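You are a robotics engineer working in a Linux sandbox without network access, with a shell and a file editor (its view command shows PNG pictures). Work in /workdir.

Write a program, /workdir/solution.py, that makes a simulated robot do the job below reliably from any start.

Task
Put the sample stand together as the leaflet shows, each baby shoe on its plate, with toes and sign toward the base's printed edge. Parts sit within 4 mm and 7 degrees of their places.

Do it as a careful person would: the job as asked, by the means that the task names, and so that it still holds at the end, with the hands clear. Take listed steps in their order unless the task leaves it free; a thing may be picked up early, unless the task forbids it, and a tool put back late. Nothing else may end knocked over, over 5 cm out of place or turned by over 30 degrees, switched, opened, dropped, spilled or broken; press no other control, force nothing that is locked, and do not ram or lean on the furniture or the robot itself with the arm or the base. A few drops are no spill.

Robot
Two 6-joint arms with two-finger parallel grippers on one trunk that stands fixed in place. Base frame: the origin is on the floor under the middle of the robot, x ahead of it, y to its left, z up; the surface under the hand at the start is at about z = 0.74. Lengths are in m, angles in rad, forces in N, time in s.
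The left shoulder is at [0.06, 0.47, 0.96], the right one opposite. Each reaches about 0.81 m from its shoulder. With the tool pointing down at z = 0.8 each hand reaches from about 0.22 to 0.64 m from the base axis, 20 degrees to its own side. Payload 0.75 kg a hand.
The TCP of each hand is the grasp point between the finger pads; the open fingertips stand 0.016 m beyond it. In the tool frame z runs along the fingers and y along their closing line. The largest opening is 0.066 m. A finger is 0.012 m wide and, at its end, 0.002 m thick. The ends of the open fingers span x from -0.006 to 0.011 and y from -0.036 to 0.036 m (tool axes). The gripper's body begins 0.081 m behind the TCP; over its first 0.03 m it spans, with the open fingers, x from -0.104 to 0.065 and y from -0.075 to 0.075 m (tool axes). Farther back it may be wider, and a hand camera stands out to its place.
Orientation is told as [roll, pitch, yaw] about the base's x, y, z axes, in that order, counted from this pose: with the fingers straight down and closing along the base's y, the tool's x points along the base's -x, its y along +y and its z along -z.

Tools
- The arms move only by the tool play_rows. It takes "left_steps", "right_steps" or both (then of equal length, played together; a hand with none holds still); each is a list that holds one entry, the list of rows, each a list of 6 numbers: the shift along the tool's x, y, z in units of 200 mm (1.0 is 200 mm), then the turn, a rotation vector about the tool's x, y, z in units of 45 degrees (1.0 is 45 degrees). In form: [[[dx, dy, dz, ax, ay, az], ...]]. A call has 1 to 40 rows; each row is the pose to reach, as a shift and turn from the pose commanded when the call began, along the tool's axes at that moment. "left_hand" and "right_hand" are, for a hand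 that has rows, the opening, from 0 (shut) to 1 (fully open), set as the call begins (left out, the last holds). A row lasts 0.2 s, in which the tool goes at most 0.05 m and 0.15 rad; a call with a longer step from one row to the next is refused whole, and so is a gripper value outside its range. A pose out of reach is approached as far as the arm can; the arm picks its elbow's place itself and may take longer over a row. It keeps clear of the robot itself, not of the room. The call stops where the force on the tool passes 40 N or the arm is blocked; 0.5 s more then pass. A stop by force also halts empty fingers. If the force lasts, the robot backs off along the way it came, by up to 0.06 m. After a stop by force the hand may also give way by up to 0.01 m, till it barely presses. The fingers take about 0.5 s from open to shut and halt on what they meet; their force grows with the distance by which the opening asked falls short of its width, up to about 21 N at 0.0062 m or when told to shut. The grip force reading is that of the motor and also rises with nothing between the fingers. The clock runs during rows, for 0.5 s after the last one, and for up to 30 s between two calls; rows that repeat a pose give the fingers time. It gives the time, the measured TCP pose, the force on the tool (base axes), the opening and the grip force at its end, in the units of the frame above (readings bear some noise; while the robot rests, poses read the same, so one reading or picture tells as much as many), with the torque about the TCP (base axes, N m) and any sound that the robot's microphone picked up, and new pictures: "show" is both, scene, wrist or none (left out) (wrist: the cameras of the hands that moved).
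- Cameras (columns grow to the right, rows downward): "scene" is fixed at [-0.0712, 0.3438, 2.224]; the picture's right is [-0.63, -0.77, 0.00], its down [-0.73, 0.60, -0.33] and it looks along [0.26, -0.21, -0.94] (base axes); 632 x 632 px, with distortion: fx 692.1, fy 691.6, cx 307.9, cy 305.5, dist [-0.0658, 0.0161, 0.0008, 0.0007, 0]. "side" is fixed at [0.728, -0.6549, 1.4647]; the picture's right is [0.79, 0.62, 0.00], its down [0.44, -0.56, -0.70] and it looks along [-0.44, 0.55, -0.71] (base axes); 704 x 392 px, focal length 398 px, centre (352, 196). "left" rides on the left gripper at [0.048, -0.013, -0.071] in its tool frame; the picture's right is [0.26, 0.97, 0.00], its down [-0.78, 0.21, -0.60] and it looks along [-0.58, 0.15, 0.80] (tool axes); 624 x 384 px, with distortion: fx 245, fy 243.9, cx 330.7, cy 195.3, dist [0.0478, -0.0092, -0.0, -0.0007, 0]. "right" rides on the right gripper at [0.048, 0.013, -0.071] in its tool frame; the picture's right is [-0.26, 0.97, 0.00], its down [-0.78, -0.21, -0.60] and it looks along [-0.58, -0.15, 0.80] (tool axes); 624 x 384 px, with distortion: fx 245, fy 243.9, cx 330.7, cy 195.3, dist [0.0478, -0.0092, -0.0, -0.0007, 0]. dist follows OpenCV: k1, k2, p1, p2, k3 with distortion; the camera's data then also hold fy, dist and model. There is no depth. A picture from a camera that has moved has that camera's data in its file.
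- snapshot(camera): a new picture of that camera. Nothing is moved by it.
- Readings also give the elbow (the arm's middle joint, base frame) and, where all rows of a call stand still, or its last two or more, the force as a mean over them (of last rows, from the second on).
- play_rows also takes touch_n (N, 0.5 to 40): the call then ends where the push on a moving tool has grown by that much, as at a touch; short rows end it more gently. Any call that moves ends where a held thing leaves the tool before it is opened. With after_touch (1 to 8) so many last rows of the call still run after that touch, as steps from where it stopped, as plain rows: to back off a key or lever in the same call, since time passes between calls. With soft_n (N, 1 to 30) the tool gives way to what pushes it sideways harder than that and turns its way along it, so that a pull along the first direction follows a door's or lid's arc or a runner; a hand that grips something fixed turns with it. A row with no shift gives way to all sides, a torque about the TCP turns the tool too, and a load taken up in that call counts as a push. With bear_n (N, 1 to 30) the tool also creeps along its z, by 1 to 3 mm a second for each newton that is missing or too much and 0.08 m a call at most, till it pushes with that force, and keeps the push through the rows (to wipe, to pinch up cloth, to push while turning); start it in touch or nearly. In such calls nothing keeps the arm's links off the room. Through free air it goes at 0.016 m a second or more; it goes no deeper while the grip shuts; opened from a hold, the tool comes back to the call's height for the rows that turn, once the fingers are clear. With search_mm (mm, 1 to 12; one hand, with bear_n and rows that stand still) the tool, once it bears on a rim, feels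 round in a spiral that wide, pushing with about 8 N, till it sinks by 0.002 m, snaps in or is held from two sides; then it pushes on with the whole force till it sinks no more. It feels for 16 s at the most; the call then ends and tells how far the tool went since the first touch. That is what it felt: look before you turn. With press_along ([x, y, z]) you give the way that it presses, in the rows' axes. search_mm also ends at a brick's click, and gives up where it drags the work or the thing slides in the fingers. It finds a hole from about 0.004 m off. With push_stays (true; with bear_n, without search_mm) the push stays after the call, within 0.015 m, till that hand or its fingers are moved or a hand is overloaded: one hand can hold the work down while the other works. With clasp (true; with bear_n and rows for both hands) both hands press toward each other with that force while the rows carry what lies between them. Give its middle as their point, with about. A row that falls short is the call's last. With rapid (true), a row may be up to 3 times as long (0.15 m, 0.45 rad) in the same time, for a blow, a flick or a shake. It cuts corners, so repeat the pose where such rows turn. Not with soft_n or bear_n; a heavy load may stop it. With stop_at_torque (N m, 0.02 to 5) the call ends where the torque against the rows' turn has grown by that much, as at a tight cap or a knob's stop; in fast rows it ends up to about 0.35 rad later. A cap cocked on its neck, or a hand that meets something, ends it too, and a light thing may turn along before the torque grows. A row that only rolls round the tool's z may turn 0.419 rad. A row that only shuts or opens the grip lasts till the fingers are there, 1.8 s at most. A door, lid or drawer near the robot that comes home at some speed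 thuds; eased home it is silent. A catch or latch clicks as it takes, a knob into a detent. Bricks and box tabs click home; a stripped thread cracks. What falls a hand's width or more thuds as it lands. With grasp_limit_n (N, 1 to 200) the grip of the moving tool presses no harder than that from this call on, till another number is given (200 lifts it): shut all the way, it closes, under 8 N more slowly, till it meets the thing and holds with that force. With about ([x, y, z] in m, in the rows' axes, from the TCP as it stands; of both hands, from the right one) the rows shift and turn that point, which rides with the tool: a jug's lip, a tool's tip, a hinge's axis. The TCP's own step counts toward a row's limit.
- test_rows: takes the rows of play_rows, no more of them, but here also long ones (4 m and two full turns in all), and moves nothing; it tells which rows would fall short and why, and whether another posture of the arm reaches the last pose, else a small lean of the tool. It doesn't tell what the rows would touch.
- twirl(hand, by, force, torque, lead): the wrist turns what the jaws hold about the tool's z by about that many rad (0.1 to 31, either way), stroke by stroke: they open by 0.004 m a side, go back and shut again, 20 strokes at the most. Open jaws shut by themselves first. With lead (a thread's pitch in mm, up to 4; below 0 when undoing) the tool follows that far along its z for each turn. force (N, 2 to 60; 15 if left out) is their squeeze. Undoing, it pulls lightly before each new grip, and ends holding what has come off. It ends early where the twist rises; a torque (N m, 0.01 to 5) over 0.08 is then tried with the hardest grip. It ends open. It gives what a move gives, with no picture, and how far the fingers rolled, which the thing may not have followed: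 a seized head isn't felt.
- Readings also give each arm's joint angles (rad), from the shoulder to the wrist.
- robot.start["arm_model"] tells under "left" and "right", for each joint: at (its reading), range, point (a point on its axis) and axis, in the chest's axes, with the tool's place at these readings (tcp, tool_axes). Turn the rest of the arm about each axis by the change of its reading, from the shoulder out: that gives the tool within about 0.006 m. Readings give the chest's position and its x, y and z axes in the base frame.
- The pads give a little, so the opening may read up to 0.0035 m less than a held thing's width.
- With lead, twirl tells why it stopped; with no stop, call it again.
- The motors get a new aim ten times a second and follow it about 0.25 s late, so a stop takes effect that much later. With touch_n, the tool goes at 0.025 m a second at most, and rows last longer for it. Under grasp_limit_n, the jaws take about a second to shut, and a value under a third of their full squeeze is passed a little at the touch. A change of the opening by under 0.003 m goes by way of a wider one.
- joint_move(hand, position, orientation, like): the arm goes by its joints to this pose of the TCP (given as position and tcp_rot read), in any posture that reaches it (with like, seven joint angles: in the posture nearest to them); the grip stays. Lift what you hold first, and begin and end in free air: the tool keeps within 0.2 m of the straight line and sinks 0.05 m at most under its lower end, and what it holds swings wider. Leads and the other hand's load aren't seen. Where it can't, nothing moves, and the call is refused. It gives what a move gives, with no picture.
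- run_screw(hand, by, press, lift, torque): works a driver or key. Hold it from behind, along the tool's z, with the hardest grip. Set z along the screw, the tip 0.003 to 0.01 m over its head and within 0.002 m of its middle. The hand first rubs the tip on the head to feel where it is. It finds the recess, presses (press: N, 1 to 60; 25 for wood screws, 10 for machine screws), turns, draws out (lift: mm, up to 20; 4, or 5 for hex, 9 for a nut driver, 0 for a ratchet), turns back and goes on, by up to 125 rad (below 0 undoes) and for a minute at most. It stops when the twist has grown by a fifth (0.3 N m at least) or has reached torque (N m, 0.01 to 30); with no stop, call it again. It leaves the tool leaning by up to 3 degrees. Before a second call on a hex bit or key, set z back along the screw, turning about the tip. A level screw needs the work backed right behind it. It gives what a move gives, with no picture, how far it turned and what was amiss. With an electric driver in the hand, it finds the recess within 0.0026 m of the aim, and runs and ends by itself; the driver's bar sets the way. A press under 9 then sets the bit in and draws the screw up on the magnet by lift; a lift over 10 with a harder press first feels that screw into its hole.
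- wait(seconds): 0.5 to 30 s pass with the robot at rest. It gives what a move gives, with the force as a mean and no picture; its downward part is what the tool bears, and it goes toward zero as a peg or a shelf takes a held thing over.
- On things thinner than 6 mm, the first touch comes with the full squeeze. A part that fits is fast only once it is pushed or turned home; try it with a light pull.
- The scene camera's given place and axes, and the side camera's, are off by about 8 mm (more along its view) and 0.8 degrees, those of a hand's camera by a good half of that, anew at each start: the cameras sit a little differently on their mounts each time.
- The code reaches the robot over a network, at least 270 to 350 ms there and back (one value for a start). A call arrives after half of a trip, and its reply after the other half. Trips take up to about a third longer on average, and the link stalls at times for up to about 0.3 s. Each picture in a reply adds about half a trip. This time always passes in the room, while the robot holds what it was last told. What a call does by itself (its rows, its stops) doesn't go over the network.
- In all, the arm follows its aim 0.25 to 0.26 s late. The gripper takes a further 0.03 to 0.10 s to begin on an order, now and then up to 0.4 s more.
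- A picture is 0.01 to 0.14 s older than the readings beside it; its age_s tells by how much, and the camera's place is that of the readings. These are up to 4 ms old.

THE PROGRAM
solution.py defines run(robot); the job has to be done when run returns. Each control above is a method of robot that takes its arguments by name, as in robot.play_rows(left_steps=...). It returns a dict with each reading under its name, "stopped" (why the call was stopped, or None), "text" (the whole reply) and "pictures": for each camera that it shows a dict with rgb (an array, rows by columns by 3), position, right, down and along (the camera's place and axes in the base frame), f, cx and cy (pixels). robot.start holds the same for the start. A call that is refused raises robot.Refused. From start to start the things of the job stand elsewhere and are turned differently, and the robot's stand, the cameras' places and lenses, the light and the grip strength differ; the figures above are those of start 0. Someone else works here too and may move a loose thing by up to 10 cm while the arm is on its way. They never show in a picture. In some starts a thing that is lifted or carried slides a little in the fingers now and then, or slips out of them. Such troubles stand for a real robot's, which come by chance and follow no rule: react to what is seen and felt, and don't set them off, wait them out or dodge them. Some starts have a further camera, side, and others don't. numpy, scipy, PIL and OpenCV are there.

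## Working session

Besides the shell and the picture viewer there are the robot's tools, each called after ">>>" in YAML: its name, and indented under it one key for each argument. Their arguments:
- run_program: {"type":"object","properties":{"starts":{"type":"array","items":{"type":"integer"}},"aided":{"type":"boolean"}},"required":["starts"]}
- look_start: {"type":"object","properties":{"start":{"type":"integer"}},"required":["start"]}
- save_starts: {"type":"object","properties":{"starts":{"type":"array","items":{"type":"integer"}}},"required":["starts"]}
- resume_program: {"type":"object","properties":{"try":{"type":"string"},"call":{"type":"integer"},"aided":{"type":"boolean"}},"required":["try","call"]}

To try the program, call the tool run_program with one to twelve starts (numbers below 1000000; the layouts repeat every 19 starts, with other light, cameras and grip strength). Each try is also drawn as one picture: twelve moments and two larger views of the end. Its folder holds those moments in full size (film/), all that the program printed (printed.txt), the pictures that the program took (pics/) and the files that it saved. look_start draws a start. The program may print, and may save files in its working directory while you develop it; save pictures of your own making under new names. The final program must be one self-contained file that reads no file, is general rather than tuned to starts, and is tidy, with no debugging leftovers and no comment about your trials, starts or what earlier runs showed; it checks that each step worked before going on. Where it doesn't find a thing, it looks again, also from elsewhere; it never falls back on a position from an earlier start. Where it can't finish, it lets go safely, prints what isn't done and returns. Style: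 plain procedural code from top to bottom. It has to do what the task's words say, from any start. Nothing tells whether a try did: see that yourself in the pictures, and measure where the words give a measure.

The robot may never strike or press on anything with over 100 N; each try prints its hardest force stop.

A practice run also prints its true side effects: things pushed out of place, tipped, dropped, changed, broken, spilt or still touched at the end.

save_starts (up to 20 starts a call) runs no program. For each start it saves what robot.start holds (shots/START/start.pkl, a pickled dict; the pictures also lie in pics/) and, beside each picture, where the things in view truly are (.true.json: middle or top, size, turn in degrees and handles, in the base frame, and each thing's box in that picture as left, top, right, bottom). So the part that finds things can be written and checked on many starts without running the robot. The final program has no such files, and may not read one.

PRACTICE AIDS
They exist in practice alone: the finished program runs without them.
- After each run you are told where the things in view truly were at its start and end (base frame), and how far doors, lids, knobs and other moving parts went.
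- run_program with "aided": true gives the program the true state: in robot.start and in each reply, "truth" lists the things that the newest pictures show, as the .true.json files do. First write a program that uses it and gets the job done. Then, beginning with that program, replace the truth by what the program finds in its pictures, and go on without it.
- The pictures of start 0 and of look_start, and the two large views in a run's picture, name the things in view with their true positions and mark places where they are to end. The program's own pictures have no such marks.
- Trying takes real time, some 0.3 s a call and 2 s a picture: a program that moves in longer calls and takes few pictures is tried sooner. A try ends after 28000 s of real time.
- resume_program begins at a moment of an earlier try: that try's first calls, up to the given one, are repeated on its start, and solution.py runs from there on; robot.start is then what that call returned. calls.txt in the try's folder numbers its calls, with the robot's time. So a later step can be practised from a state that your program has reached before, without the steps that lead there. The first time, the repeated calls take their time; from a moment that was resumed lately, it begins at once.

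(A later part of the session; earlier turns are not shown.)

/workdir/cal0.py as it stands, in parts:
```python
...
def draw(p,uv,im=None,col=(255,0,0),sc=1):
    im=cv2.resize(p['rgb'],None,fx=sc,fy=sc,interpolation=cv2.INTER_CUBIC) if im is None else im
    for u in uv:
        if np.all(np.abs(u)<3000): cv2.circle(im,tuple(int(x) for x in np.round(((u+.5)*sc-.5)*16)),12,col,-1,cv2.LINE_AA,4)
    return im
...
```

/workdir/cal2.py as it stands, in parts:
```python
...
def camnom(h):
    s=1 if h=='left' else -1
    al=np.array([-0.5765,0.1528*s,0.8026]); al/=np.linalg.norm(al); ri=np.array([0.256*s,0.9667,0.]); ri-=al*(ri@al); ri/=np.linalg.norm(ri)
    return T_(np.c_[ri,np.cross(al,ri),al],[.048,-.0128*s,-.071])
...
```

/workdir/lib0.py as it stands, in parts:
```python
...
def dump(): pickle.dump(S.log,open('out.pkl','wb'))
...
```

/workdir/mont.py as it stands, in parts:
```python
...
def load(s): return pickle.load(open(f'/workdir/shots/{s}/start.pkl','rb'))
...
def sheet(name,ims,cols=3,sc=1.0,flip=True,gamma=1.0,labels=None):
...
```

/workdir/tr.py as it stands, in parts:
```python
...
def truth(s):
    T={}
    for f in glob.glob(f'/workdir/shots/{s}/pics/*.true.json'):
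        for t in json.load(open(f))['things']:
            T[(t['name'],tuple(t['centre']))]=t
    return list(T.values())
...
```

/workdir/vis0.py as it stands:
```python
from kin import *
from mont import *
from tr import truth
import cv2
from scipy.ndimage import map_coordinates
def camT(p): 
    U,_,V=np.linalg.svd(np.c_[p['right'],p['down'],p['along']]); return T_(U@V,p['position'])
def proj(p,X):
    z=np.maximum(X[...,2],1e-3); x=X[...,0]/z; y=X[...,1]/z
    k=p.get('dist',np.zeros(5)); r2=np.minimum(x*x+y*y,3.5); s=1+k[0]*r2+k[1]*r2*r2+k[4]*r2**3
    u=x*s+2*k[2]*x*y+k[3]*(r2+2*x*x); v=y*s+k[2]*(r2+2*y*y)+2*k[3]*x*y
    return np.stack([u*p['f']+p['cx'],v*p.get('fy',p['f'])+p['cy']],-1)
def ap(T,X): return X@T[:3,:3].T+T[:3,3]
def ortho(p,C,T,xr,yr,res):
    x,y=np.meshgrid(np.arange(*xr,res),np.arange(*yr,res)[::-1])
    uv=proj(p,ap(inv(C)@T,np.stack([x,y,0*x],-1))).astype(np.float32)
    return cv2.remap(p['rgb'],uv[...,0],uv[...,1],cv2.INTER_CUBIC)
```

View /workdir/v/a.png

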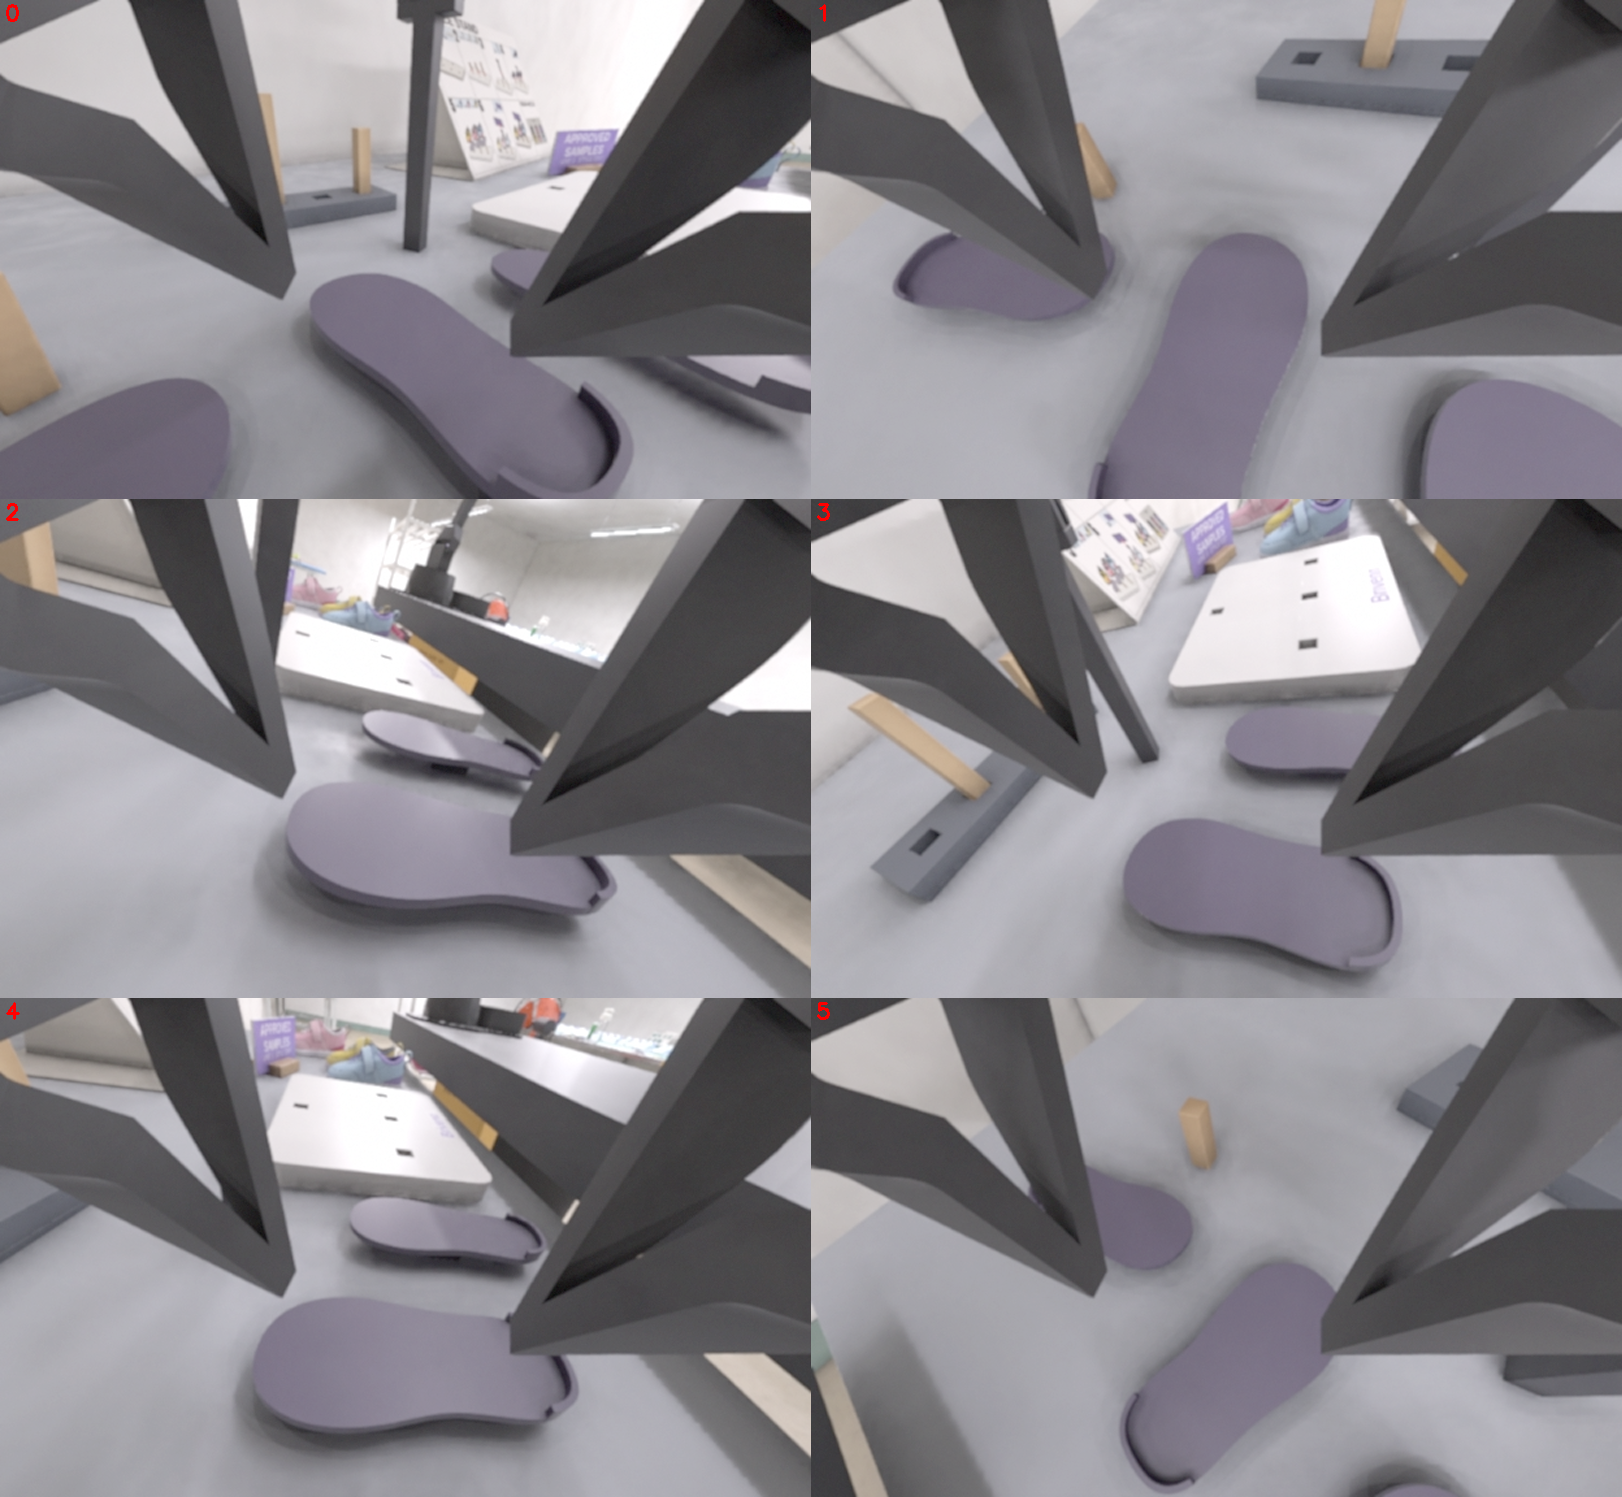

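View /workdir/v/b.png

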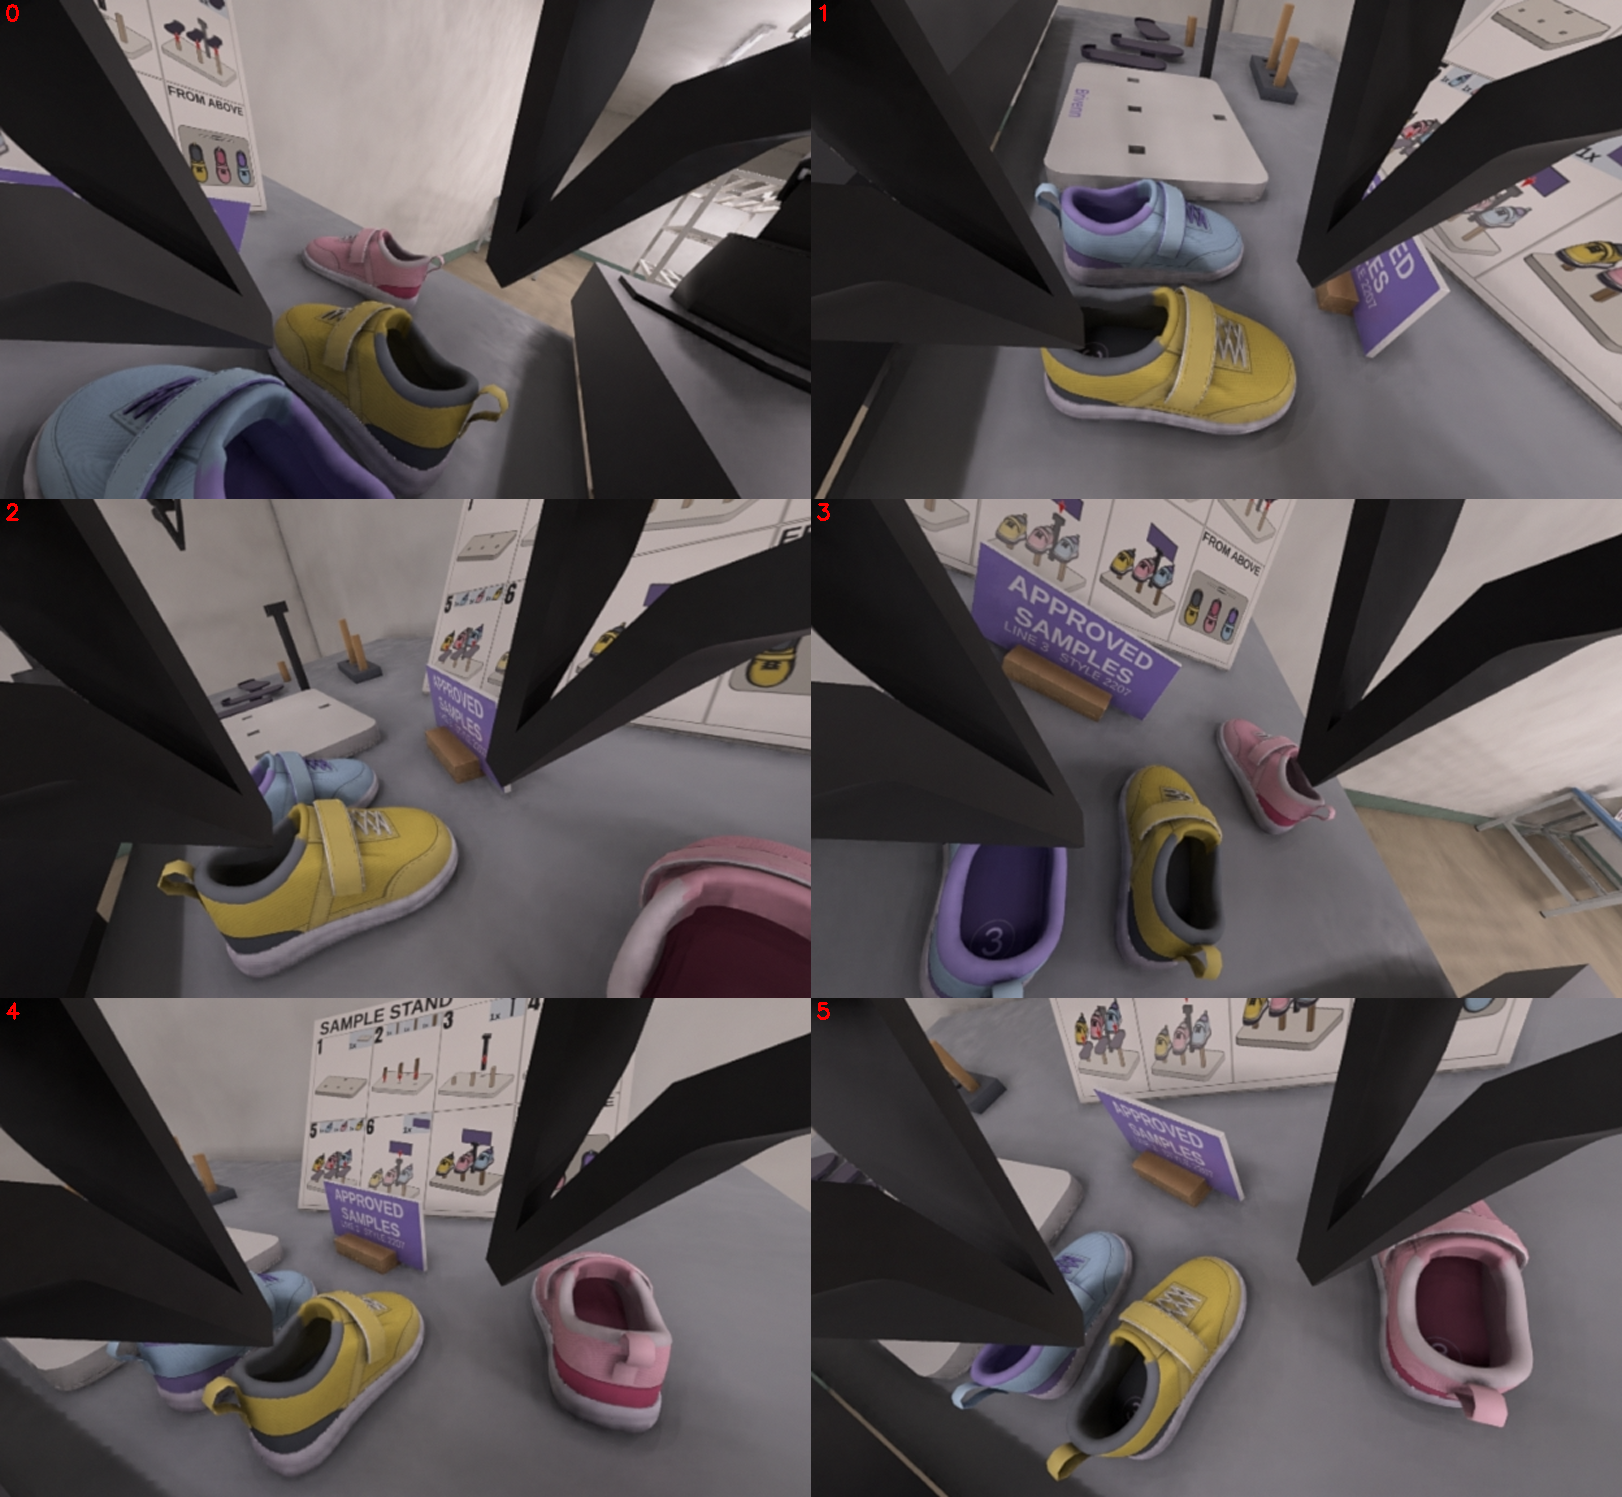

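```bash
cd /workdir; cat > m2.py <<'E'
from cal0 import *
def tf(t,z=None): return T_(Rz(np.radians(t['yaw'])),[*t['centre'][:2],0.74 if z is None else z])
def grid(im,xr,yr,res,step=.01):
    im=np.ascontiguousarray(im)
    for x in np.arange(np.ceil(xr[0]/step)*step,xr[1],step):
        for y in np.arange(np.ceil(yr[0]/step)*step,yr[1],step):
            cv2.circle(im,(int(round((x-xr[0])/res)),int(round((yr[1]-y)/res))-1),2 if abs(x)<1e-6 or abs(y)<1e-6 else 1,(255,0,0),-1)
    return im
if __name__=='__main__':
  ims=[]
  for s in (16,0,14,24):
    o=pickle.load(open(f'd{s}.pkl','rb'))
    t=sorted([t for t in truth(s%19) if t['name']=='shoe plate'],key=lambda t:-t['centre'][1])[1]
    L=[r for r in o if r['tag']=='plate']
    L.sort(key=lambda r:-nrm(r['C'][:3,3]-t['centre'])[2] if (nrm:=lambda v:v/np.linalg.norm(v)) else 0)
    for r in L[:3]:
        xr,yr=(-.045,.045),(-.085,.085)
        ims.append(grid(ortho(r['pictures']['left'],r['C'],tf(t,.759),xr,yr,.00033),xr,yr,.00033))
        print(ap(inv(tf(t)),r['C'][:3,3]))
  sheet('a',ims,6,1,False,.6)
E
python m2.py
```

```text
[ 0.   -0.    0.22]
[ 0.02 -0.    0.21]
[ 0.03 -0.03  0.16]
[0.01 0.   0.14]
[ 0.04 -0.03  0.2 ]
[-0.03 -0.04  0.17]
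[ 0.04 -0.    0.18]
[-0.01 -0.04  0.17]
[-0.02 -0.04  0.17]
[0.03 0.03 0.18]
[0.08 0.03 0.21]
[-0.06  0.05  0.17]
```

View /workdir/v/a.png

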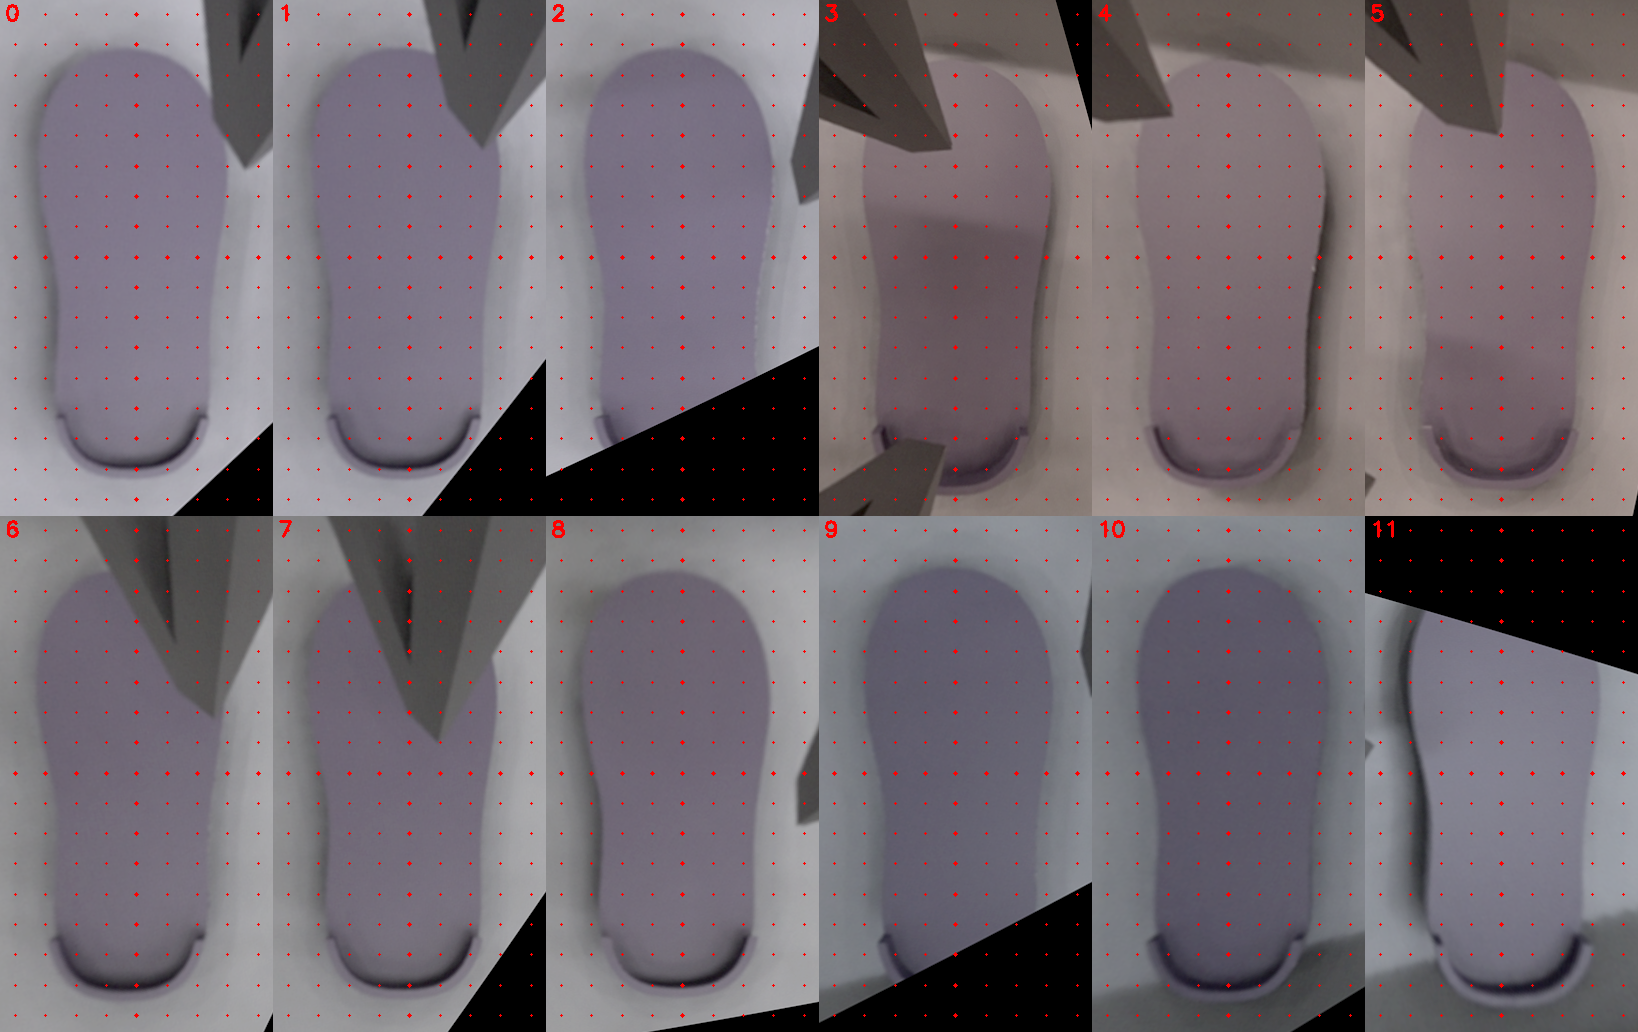

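```bash
cd /workdir; cat > m3.py <<'E'
from m2 import *
nrm=lambda v:v/np.linalg.norm(v)
ims=[]
for s in (16,14,24):
    o=pickle.load(open(f'd{s}.pkl','rb'))
    t=[t for t in truth(s%19) if t['name']=='sign post'][0]
    for r in [r for r in o if r['tag']=='signpost']:
        p=r['pictures']['left']; X=inv(r['C'])@tf(t); uv=proj(p,ap(X,np.array([0,0,.17])))
        c=ap(inv(X),np.zeros(3))
        if not(20<uv[0]<600 and 20<uv[1]<364): continue
        # virtual upright camera looking at the head
        z=nrm(np.array([0,0,.168])-c); x=nrm(np.cross(z,[0,0,1])); y=np.cross(z,x)
        V=tf(t)@T_(np.c_[x,-y,-z],[0,0,.168]); xr=yr=(-.04,.04)
        ims.append(ortho(p,r['C'],V,xr,yr,.00025)); print(len(ims)-1,s,c)
sheet('a',ims,5,1,False,.5)
E
python m3.py
```

```text
0 16 [0.03 0.11 0.22]
1 16 [-0.04 -0.02  0.29]
2 16 [ 0.05 -0.09  0.28]
3 16 [-0.12 -0.08  0.22]
4 16 [ 0.13 -0.06  0.28]
5 16 [ 0.09 -0.02  0.29]
6 14 [ 0.05 -0.09  0.28]
7 14 [-0.04 -0.09  0.27]
8 14 [-0.05 -0.09  0.33]
9 14 [-0.13 -0.04  0.26]
10 14 [-0.07 -0.02  0.3 ]
11 14 [ 0.02 -0.02  0.28]
12 24 [-0.07 -0.03  0.28]
13 24 [0.01 0.02 0.31]
14 24 [-0.07 -0.06  0.25]
15 24 [-0.05 -0.04  0.3 ]
16 24 [-0.01  0.03  0.31]
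17 24 [-0.11 -0.04  0.3 ]
```

View /workdir/v/a.png

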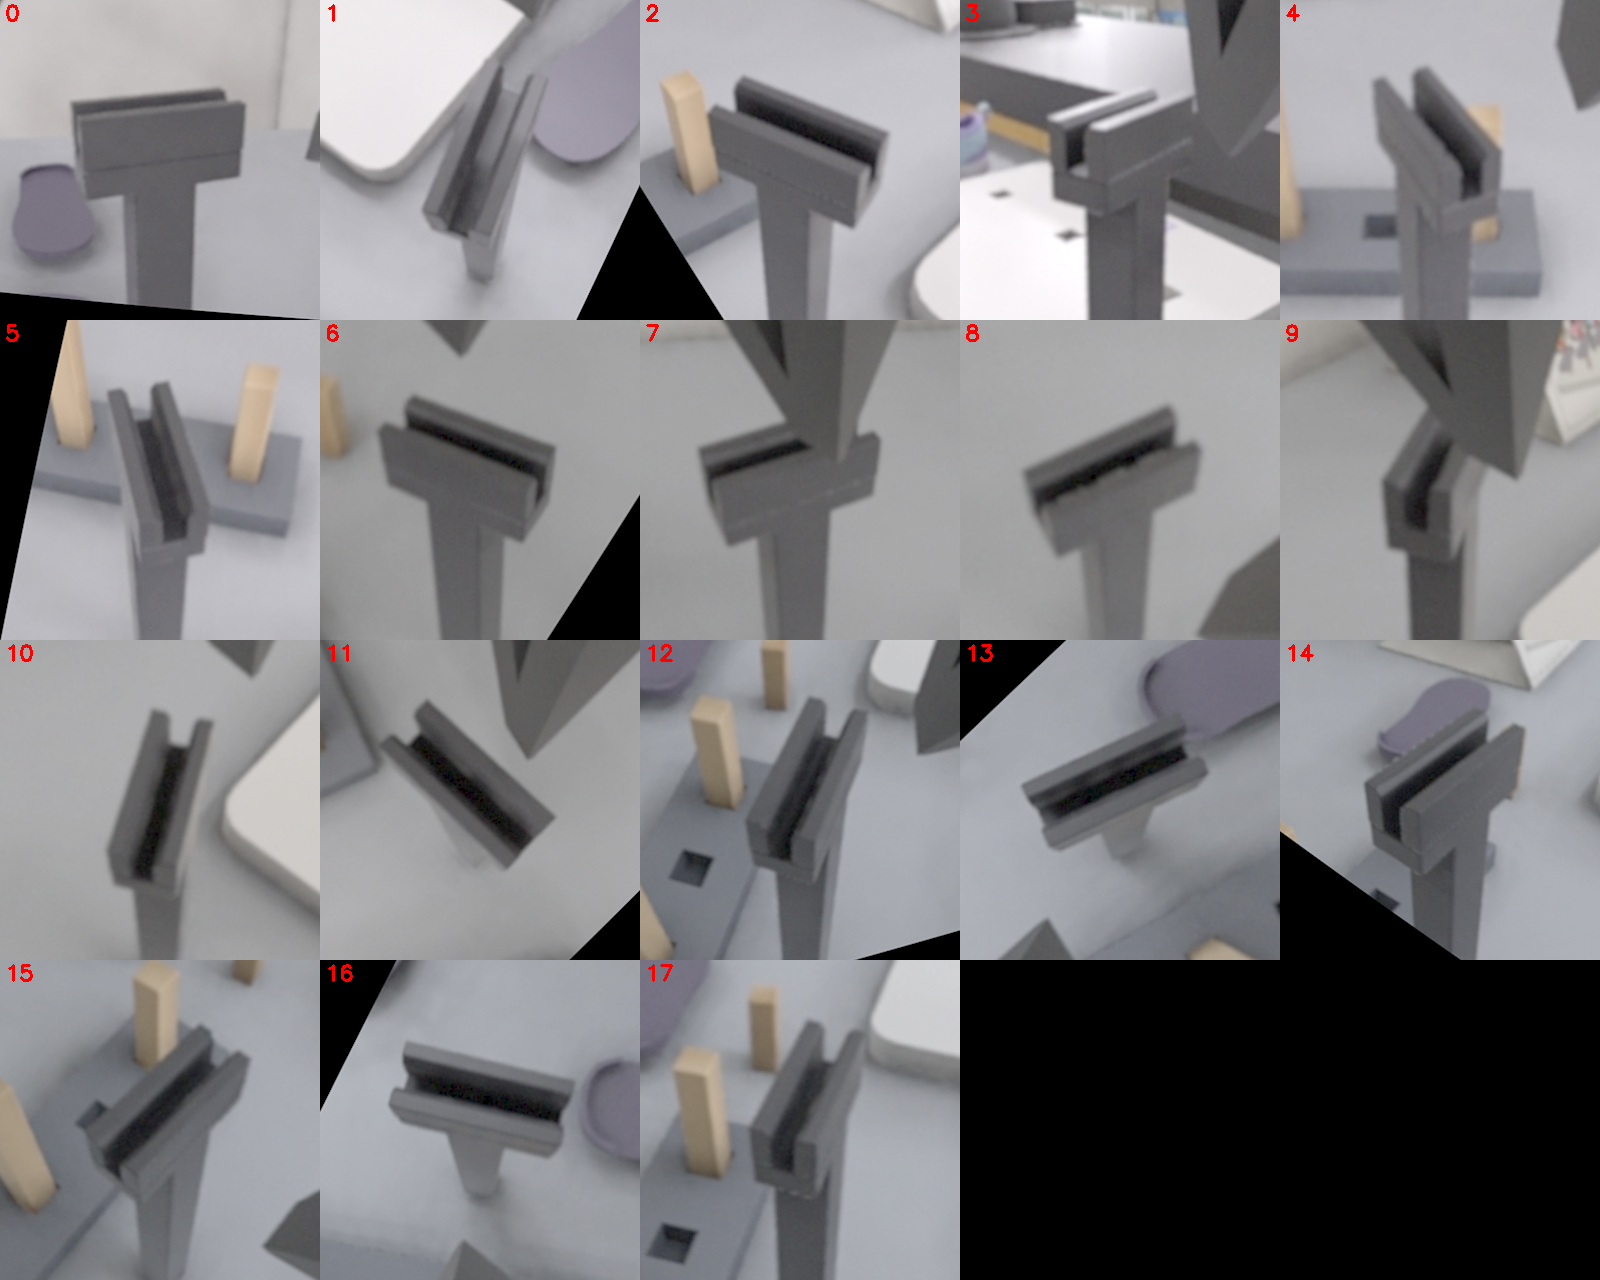

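```bash
cd /workdir; cat > m4.py <<'E'
from m2 import *
o=pickle.load(open('d16.pkl','rb'))
L=[r for r in o if r['tag']=='finger' and r['hand']=='left']
ims=[]
for r in (L[0],L[2],L[4]):
    p=r['pictures']['left']; print(r['left_grip_width'])
    im=cv2.resize((255*(p['rgb']/255.)**.5).astype(np.uint8),None,fx=2,fy=2,interpolation=cv2.INTER_CUBIC)
    for x in range(0,624,50):
        for y in range(0,384,50): cv2.circle(im,(x*2,y*2),2,(255,0,0),-1)
    ims.append(im[180:])
sheet('a',ims,1,1,False)
print(L[0]['mount'])
E
python m4.py
```

```text
0.0659
0.0331
0.0
[[ 0.27 -0.77 -0.58  0.04]
 [ 0.96  0.2   0.17 -0.01]
 [-0.02 -0.6   0.8  -0.07]
 [ 0.    0.    0.    1.  ]]
```

View /workdir/v/a.png

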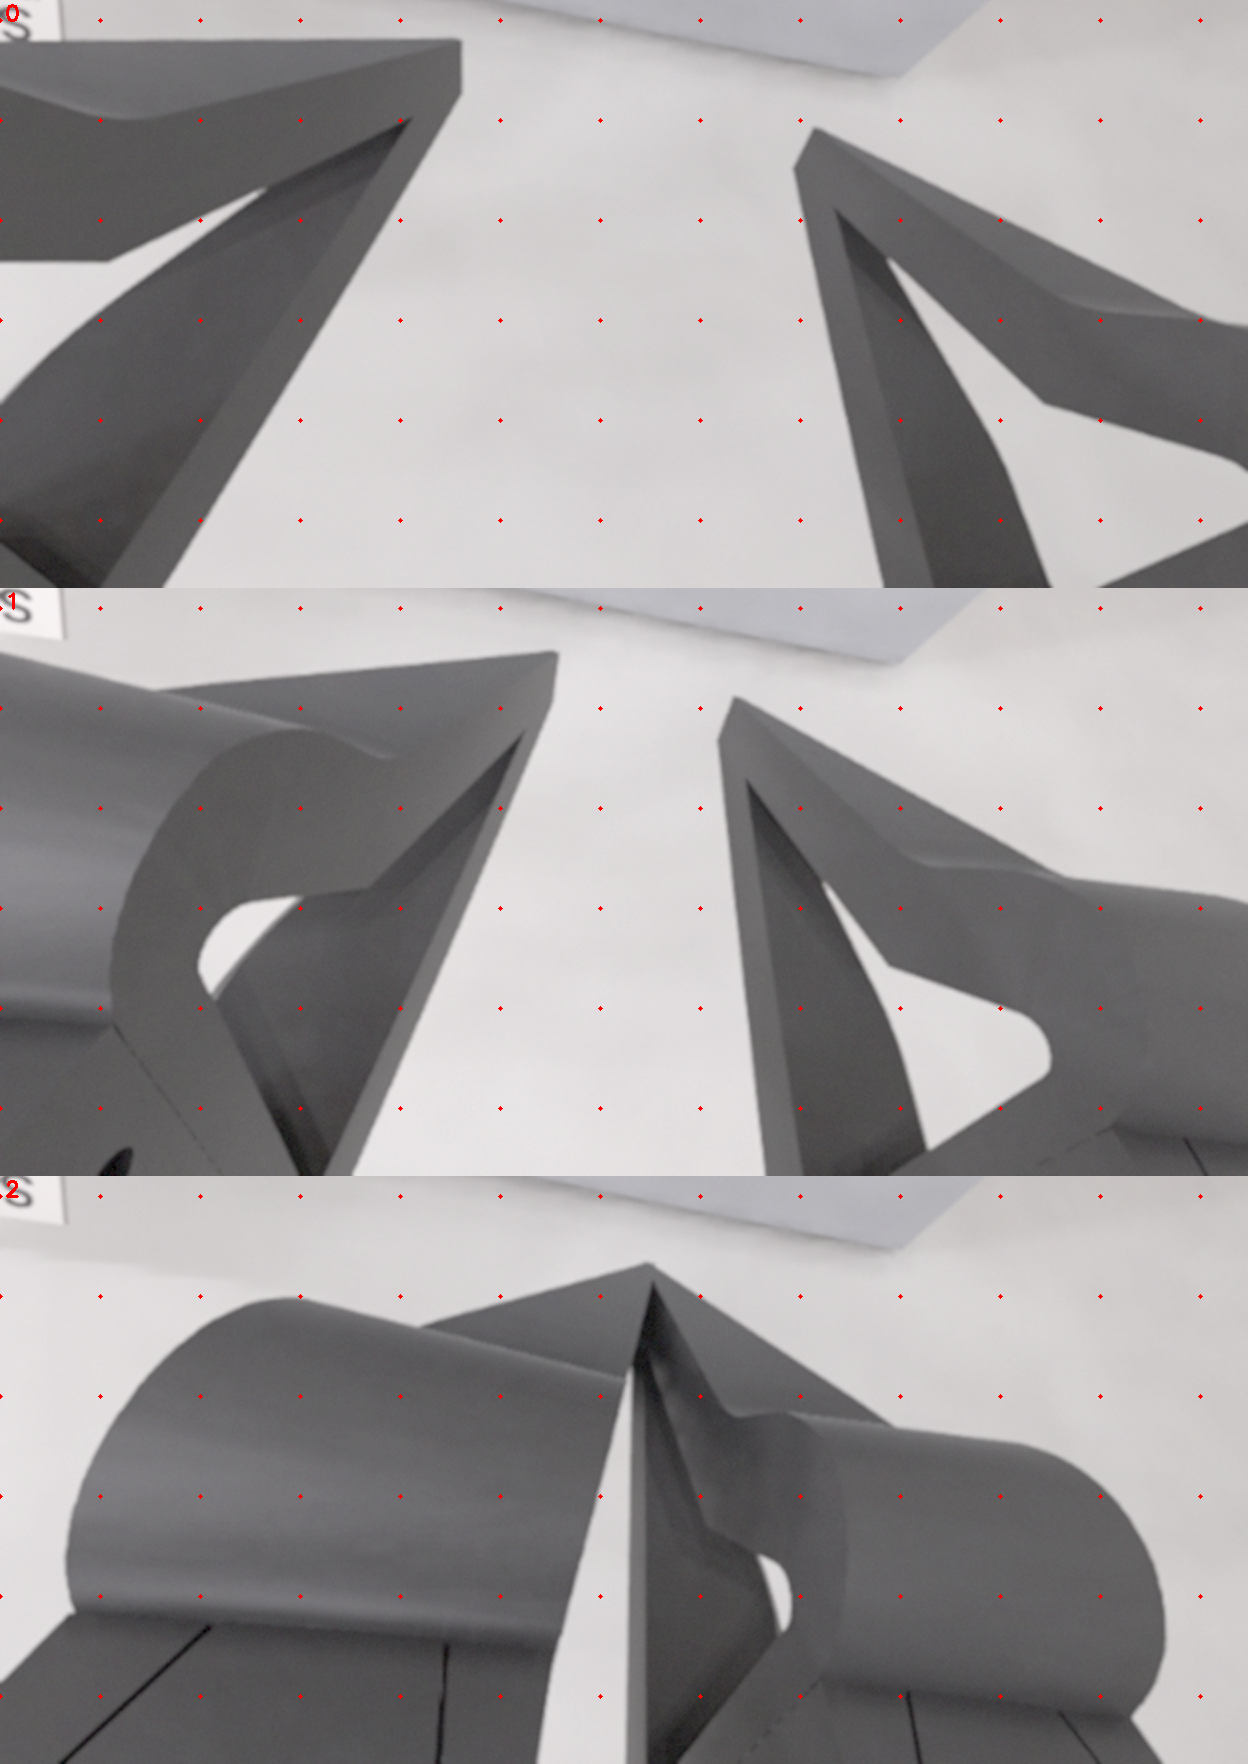

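```bash
cd /workdir; cat > m5.py <<'E'
from m2 import *
o=pickle.load(open('d16.pkl','rb'))
L=[r for r in o if r['tag']=='finger' and r['hand']=='left']
p=L[0]['pictures']['left']; M=L[0]['mount']; print(M[:3,3]*1e3)
W=[.0659,.0331,0]
obs={'A':[(-1,0,461,40),(-1,1,558,65),(1,0,815,128),(1,1,736,109)],
'B':[(-1,0,461,93),(-1,1,553,112),(1,0,795,168),(1,1,718,153)],
'C':[(-1,0,412,118),(-1,1,524,145),(1,0,835,207),(1,1,747,191)],
'D':[(-1,0,108,261),(-1,1,372,299),(1,0,1045,403),(1,1,890,377)],
'E':[(-1,0,135,119),(-1,1,388,169),(1,0,1070,303),(1,1,920,274)],
'F':[(-1,1,112,432),(-1,2,555,464),(1,2,822,506),(1,1,1115,537)],
'G':[(-1,2,75,437),(1,2,1132,541)]}
K=list(obs)
def res(x):
    X=inv(M@T_(ex(x[:3]),x[3:6])); o=[x[:3]/.004,x[3:6]/.001]
    for i,k in enumerate(K):
        P=x[6+3*i:9+3*i]
        for s,w,u,v in obs[k]:
            o.append(proj(p,ap(X,np.array([P[0],s*(P[1]+W[w]/2),P[2]])))-(np.array([u,v+180])+.5)/2+.5)
    return np.concatenate(o)
r=least_squares(res,np.zeros(6+3*len(K)),x_scale=.01)
print(r.fun,r.x[:6]*1e3)
for i,k in enumerate(K): print(k,r.x[6+3*i:9+3*i]*1e3)
for s in (0,14,24):
    o=pickle.load(open(f'd{s}.pkl','rb'))
    for h in('left','right'): print(s,h,[r for r in o if r['hand']==h][0]['mount'][:3,3]*1e3)
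o=pickle.load(open('d16.pkl','rb'))
ims=[]
for s in (16,0,14,24):
    o=pickle.load(open(f'd{s}.pkl','rb'))
    for h in('left','right'):
        r=[r for r in o if r['tag']=='finger' and r['hand']==h][1]
        ims.append(r['pictures'][h]['rgb'])
sheet('a',ims,4,.65,False,.6)
E
python m5.py
```

```text
[ 43.25  -8.66 -71.06]
[ 0.21 -3.04  2.44  0.76  0.16  0.14 -0.11  0.51 -0.17  0.06  0.26 -0.36 -0.24 -0.33  0.06 -0.11 -0.19  0.88 -0.03  0.1   0.27 -0.89 -0.28  0.29  0.02 -1.06  0.02  1.04
 -0.67 -0.39  0.05 -0.35 -0.48 -0.68  0.74  0.73 -1.66  0.27 -2.71 -0.15  0.19  0.02 -0.46 -0.2  -3.84 -1.17  2.15 -0.47 -0.67  2.95  2.78 -2.47  0.55  1.01  0.14 -1.6
 -0.3   2.25] [  0.82 -12.17   9.77   0.76   0.16   0.14]
A [ 8.25  0.19 14.78]
B [-1.04 -0.12 14.16]
C [ 1.8   1.84 -2.98]
D [ 10.89   5.23 -44.6 ]
E [ 18.58   6.03 -38.5 ]
F [ 20.07   6.71 -60.13]
G [ 19.5   24.78 -60.09]
0 left [ 43.22 -13.44 -61.3 ]
0 right [ 52.88  13.54 -76.48]
14 left [ 46.38 -14.69 -71.02]
14 right [ 56.03   6.74 -81.22]
24 left [ 41.07 -13.69 -71.54]
24 right [ 47.7    5.02 -66.89]
```

View /workdir/v/a.png

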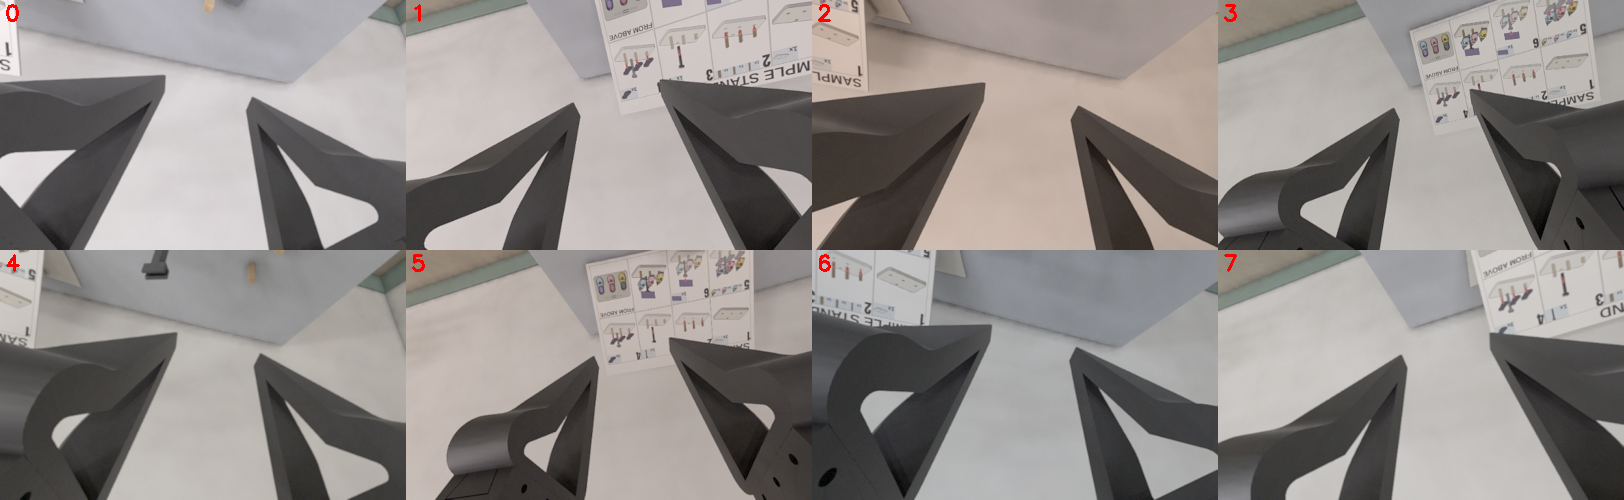

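```bash
cd /workdir; cat > m6.py <<'E'
from m2 import *
D=[]
for s in (16,0,14,24):
    o=pickle.load(open(f'd{s}.pkl','rb'))
    for h in('left','right'):
        L=[r for r in o if r['tag']=='finger' and r['hand']==h]
        D.append(dict(M=L[0]['mount'],h=h,v=[(r['pictures'][h],r[h+'_grip_width']) for r in L[:4]]))
p=D[0]['v'][0][0]; M=D[0]['M']@T_(ex([.0008,-.012,.0098]),[.00076,0,0]); W=[.0659,.0331]
def tri(ob,zs):
    def res(x):
        o=[]
        for s,w,a,b in ob:
            a=(np.array(a)+[0,180]+.5)/2-.5;b=(np.array(b)+[0,180]+.5)/2-.5; d=(b-a)/np.linalg.norm(b-a)
            for k,z in enumerate(zs): u=proj(p,ap(inv(M),np.array([x[2*k],s*(x[2*k+1]+W[w]/2),z])))-a; o.append(u[0]*d[1]-u[1]*d[0])
        return o
    r=least_squares(res,np.zeros(4),x_scale=.01); print(r.x*1e3,r.fun); return np.c_[r.x.reshape(2,2),zs]
L1=tri([(-1,0,(461,40),(0,42)),(1,0,(815,128),(1210,320)),(-1,1,(558,65),(160,102)),(1,1,(736,109),(1065,290))],[.014,-.035])
L2=tri([(-1,0,(461,93),(163,587)),(1,0,(795,168),(885,587)),(-1,1,(553,112),(353,587)),(1,1,(718,153),(765,587))],[.013,-.06])
LN=np.array([L1,L2,[[.0018,.0018,-.003],[.0109,.0052,-.0446]],[[.008,.0002,.0148],[-.001,0,.0142]]])
FREE=[(0,0,0),(0,0,1),(0,1,0),(0,1,1),(1,0,0),(1,0,1),(1,1,0),(1,1,1),(2,0,0),(2,0,1),(2,1,0),(2,1,1),(3,0,1),(3,0,2),(3,1,1),(3,1,2)]
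TT=[np.linspace(.05,.85,14),np.linspace(.05,.95,16),np.linspace(.68,.92,5),np.linspace(.25,.75,4)]
OUT=np.array([[.3,1,.3],[-1,0,0],[-1,0,0],[0,0,1.]])
def pts(LN,w):
    P=np.vstack([l[0]+t[:,None]*(l[1]-l[0]) for l,t in zip(LN,TT)]); Dd=np.vstack([np.tile(l[1]-l[0],(len(t),1)) for l,t in zip(LN,TT)]); O=np.vstack([np.tile(o,(len(t),1)) for o,t in zip(OUT,TT)])
    m=np.array([1,-1,1]); P=P+[0,w/2,0]
    return np.vstack([P,P*m]),np.vstack([Dd,Dd*m]),np.vstack([O,O*m])
def unpack(x):
    l=LN.copy()
    for k,f in enumerate(FREE): l[f]+=x[k]
    return l,[d['M']@T_(ex(x[16+6*i:19+6*i]),x[19+6*i:22+6*i]) for i,d in enumerate(D)]
x=np.zeros(16+48)
for R in (20,12,6,3,2,2):
    l,Ms=unpack(x); E=[]
    for i,d in enumerate(D):
        for p,w in d['v']:
            P,Dd,O=pts(l,w); X=inv(Ms[i]); uv=proj(p,ap(X,P)); t=proj(p,ap(X,P+Dd*.01))-uv; t/=np.linalg.norm(t,axis=1)[:,None]; n=np.c_[t[:,1],-t[:,0]]
            n*=np.sign(((proj(p,ap(X,P+O*1e-4))-uv)*n).sum(1))[:,None]
            g=cv2.GaussianBlur(p['rgb'].astype(np.float32).mean(2),(0,0),0.7)
            s=np.arange(-R-3,R+3.01,.25); S=uv[:,None]+n[:,None]*s[None,:,None]
            v=map_coordinates(g,[S[...,1],S[...,0]],order=1,mode='nearest'); dd=v[:,8:]-v[:,:-8]; s=s[4:-4]
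            j=np.clip(dd.argmax(1),4,len(s)-5); ar=np.arange(len(j)); ww=np.maximum(dd[ar[:,None],j[:,None]+np.arange(-4,5)]-.5*dd[ar,j][:,None],0)+1e-9
            off=(ww*s[j[:,None]+np.arange(-4,5)]).sum(1)/ww.sum(1); ok=(dd[ar,j]>30)&(uv>5).all(1)&(uv<[618,378]).all(1)
            E.append((i,p,w,ok,(uv+n*off[:,None])[ok],n[ok]))
    def res(x):
        l,Ms=unpack(x)
        o=[((proj(p,ap(inv(Ms[i]),pts(l,w)[0][ok]))-tg)*n).sum(1) for i,p,w,ok,tg,n in E]
        return np.r_[np.concatenate(o),x[:16]/.005,(x[16:].reshape(-1,6)/[.005,.005,.005,.001,.001,.001]).ravel()]
    r=least_squares(res,x,x_scale=.01,loss='cauchy',f_scale=R/5); x=r.x; print(R,np.percentile(np.abs(r.fun),[50,75,90]))
l,Ms=unpack(x); print(l*1e3); print(x[16:].reshape(-1,6)*[57.3,57.3,57.3,1e3,1e3,1e3])
from cal2 import camnom
for d,M in zip(D,Ms): X=inv(camnom(d['h']))@M; print(np.degrees(rv(X)),X[:3,3]*1e3)
pickle.dump((l,Ms),open('fing.pkl','wb'))
sheet('a',[draw(d['v'][k%4][0],proj(p,ap(inv(M),pts(l,d['v'][k%4][1])[0]))) for k,(d,M) in enumerate(zip(D,Ms))][:6],2,1,False)
E
python m6.py
```

```text
[ 8.3   1.66 18.66 22.16] [ 0.55  0.29  0.27  0.21 -0.17 -0.05  0.18  0.17]
[ -1.54   0.12 -26.71   6.57] [ 0.14 -1.05 -0.14 -0.08  0.12  0.02  0.43 -1.34]
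20 [0.18 0.33 0.6 ]
12 [0.17 0.29 0.5 ]
6 [0.16 0.27 0.45]
3 [0.15 0.24 0.42]
2 [0.14 0.24 0.42]
2 [0.14 0.24 0.41]
[[[  8.7    2.62  14.  ]
  [ 18.48  24.28 -35.  ]]

 [[ -2.22   0.23  13.  ]
  [-28.99   7.7  -60.  ]]

 [[  2.69   1.57  -3.  ]
  [ 11.2    5.05 -44.6 ]]

 [[  8.     0.06  15.73]
  [ -1.    -0.09  15.34]]]
[[-0.13 -0.2   0.63  0.06 -0.54  0.06]
 [-0.04 -0.57  0.55  0.77  0.08 -0.45]
 [ 0.02 -0.01  0.14  0.15  0.02  0.25]
 [ 0.01 -0.35  0.11  0.95  0.26 -0.95]
 [-0.   -0.04  0.09  0.42 -0.08 -0.05]
 [ 0.06 -0.28  0.11  0.52 -0.37  0.97]
 [-0.1   0.28 -0.06 -0.57  0.03 -0.42]
 [ 0.08 -0.24  0.02  0.21  0.14  0.03]]
[-0.41  0.92  0.7 ] [2.85 4.03 3.38]
[-0.57 -0.21  0.61] [1.7  0.85 4.21]
[-0.49  0.24  0.21] [-1.7  -2.18 10.7 ]
[-0.11 -0.43  0.07] [ 0.42 -0.42 -8.27]
[-0.36  0.51  0.15] [-1.82  0.8   0.57]
[-0.31 -0.32  0.09] [ -7.39   0.74 -10.94]
[ 0.35  0.29 -0.05] [-3.2   5.56  3.01]
[-0.29 -0.43 -0.03] [-7.24 -0.48  4.68]
```

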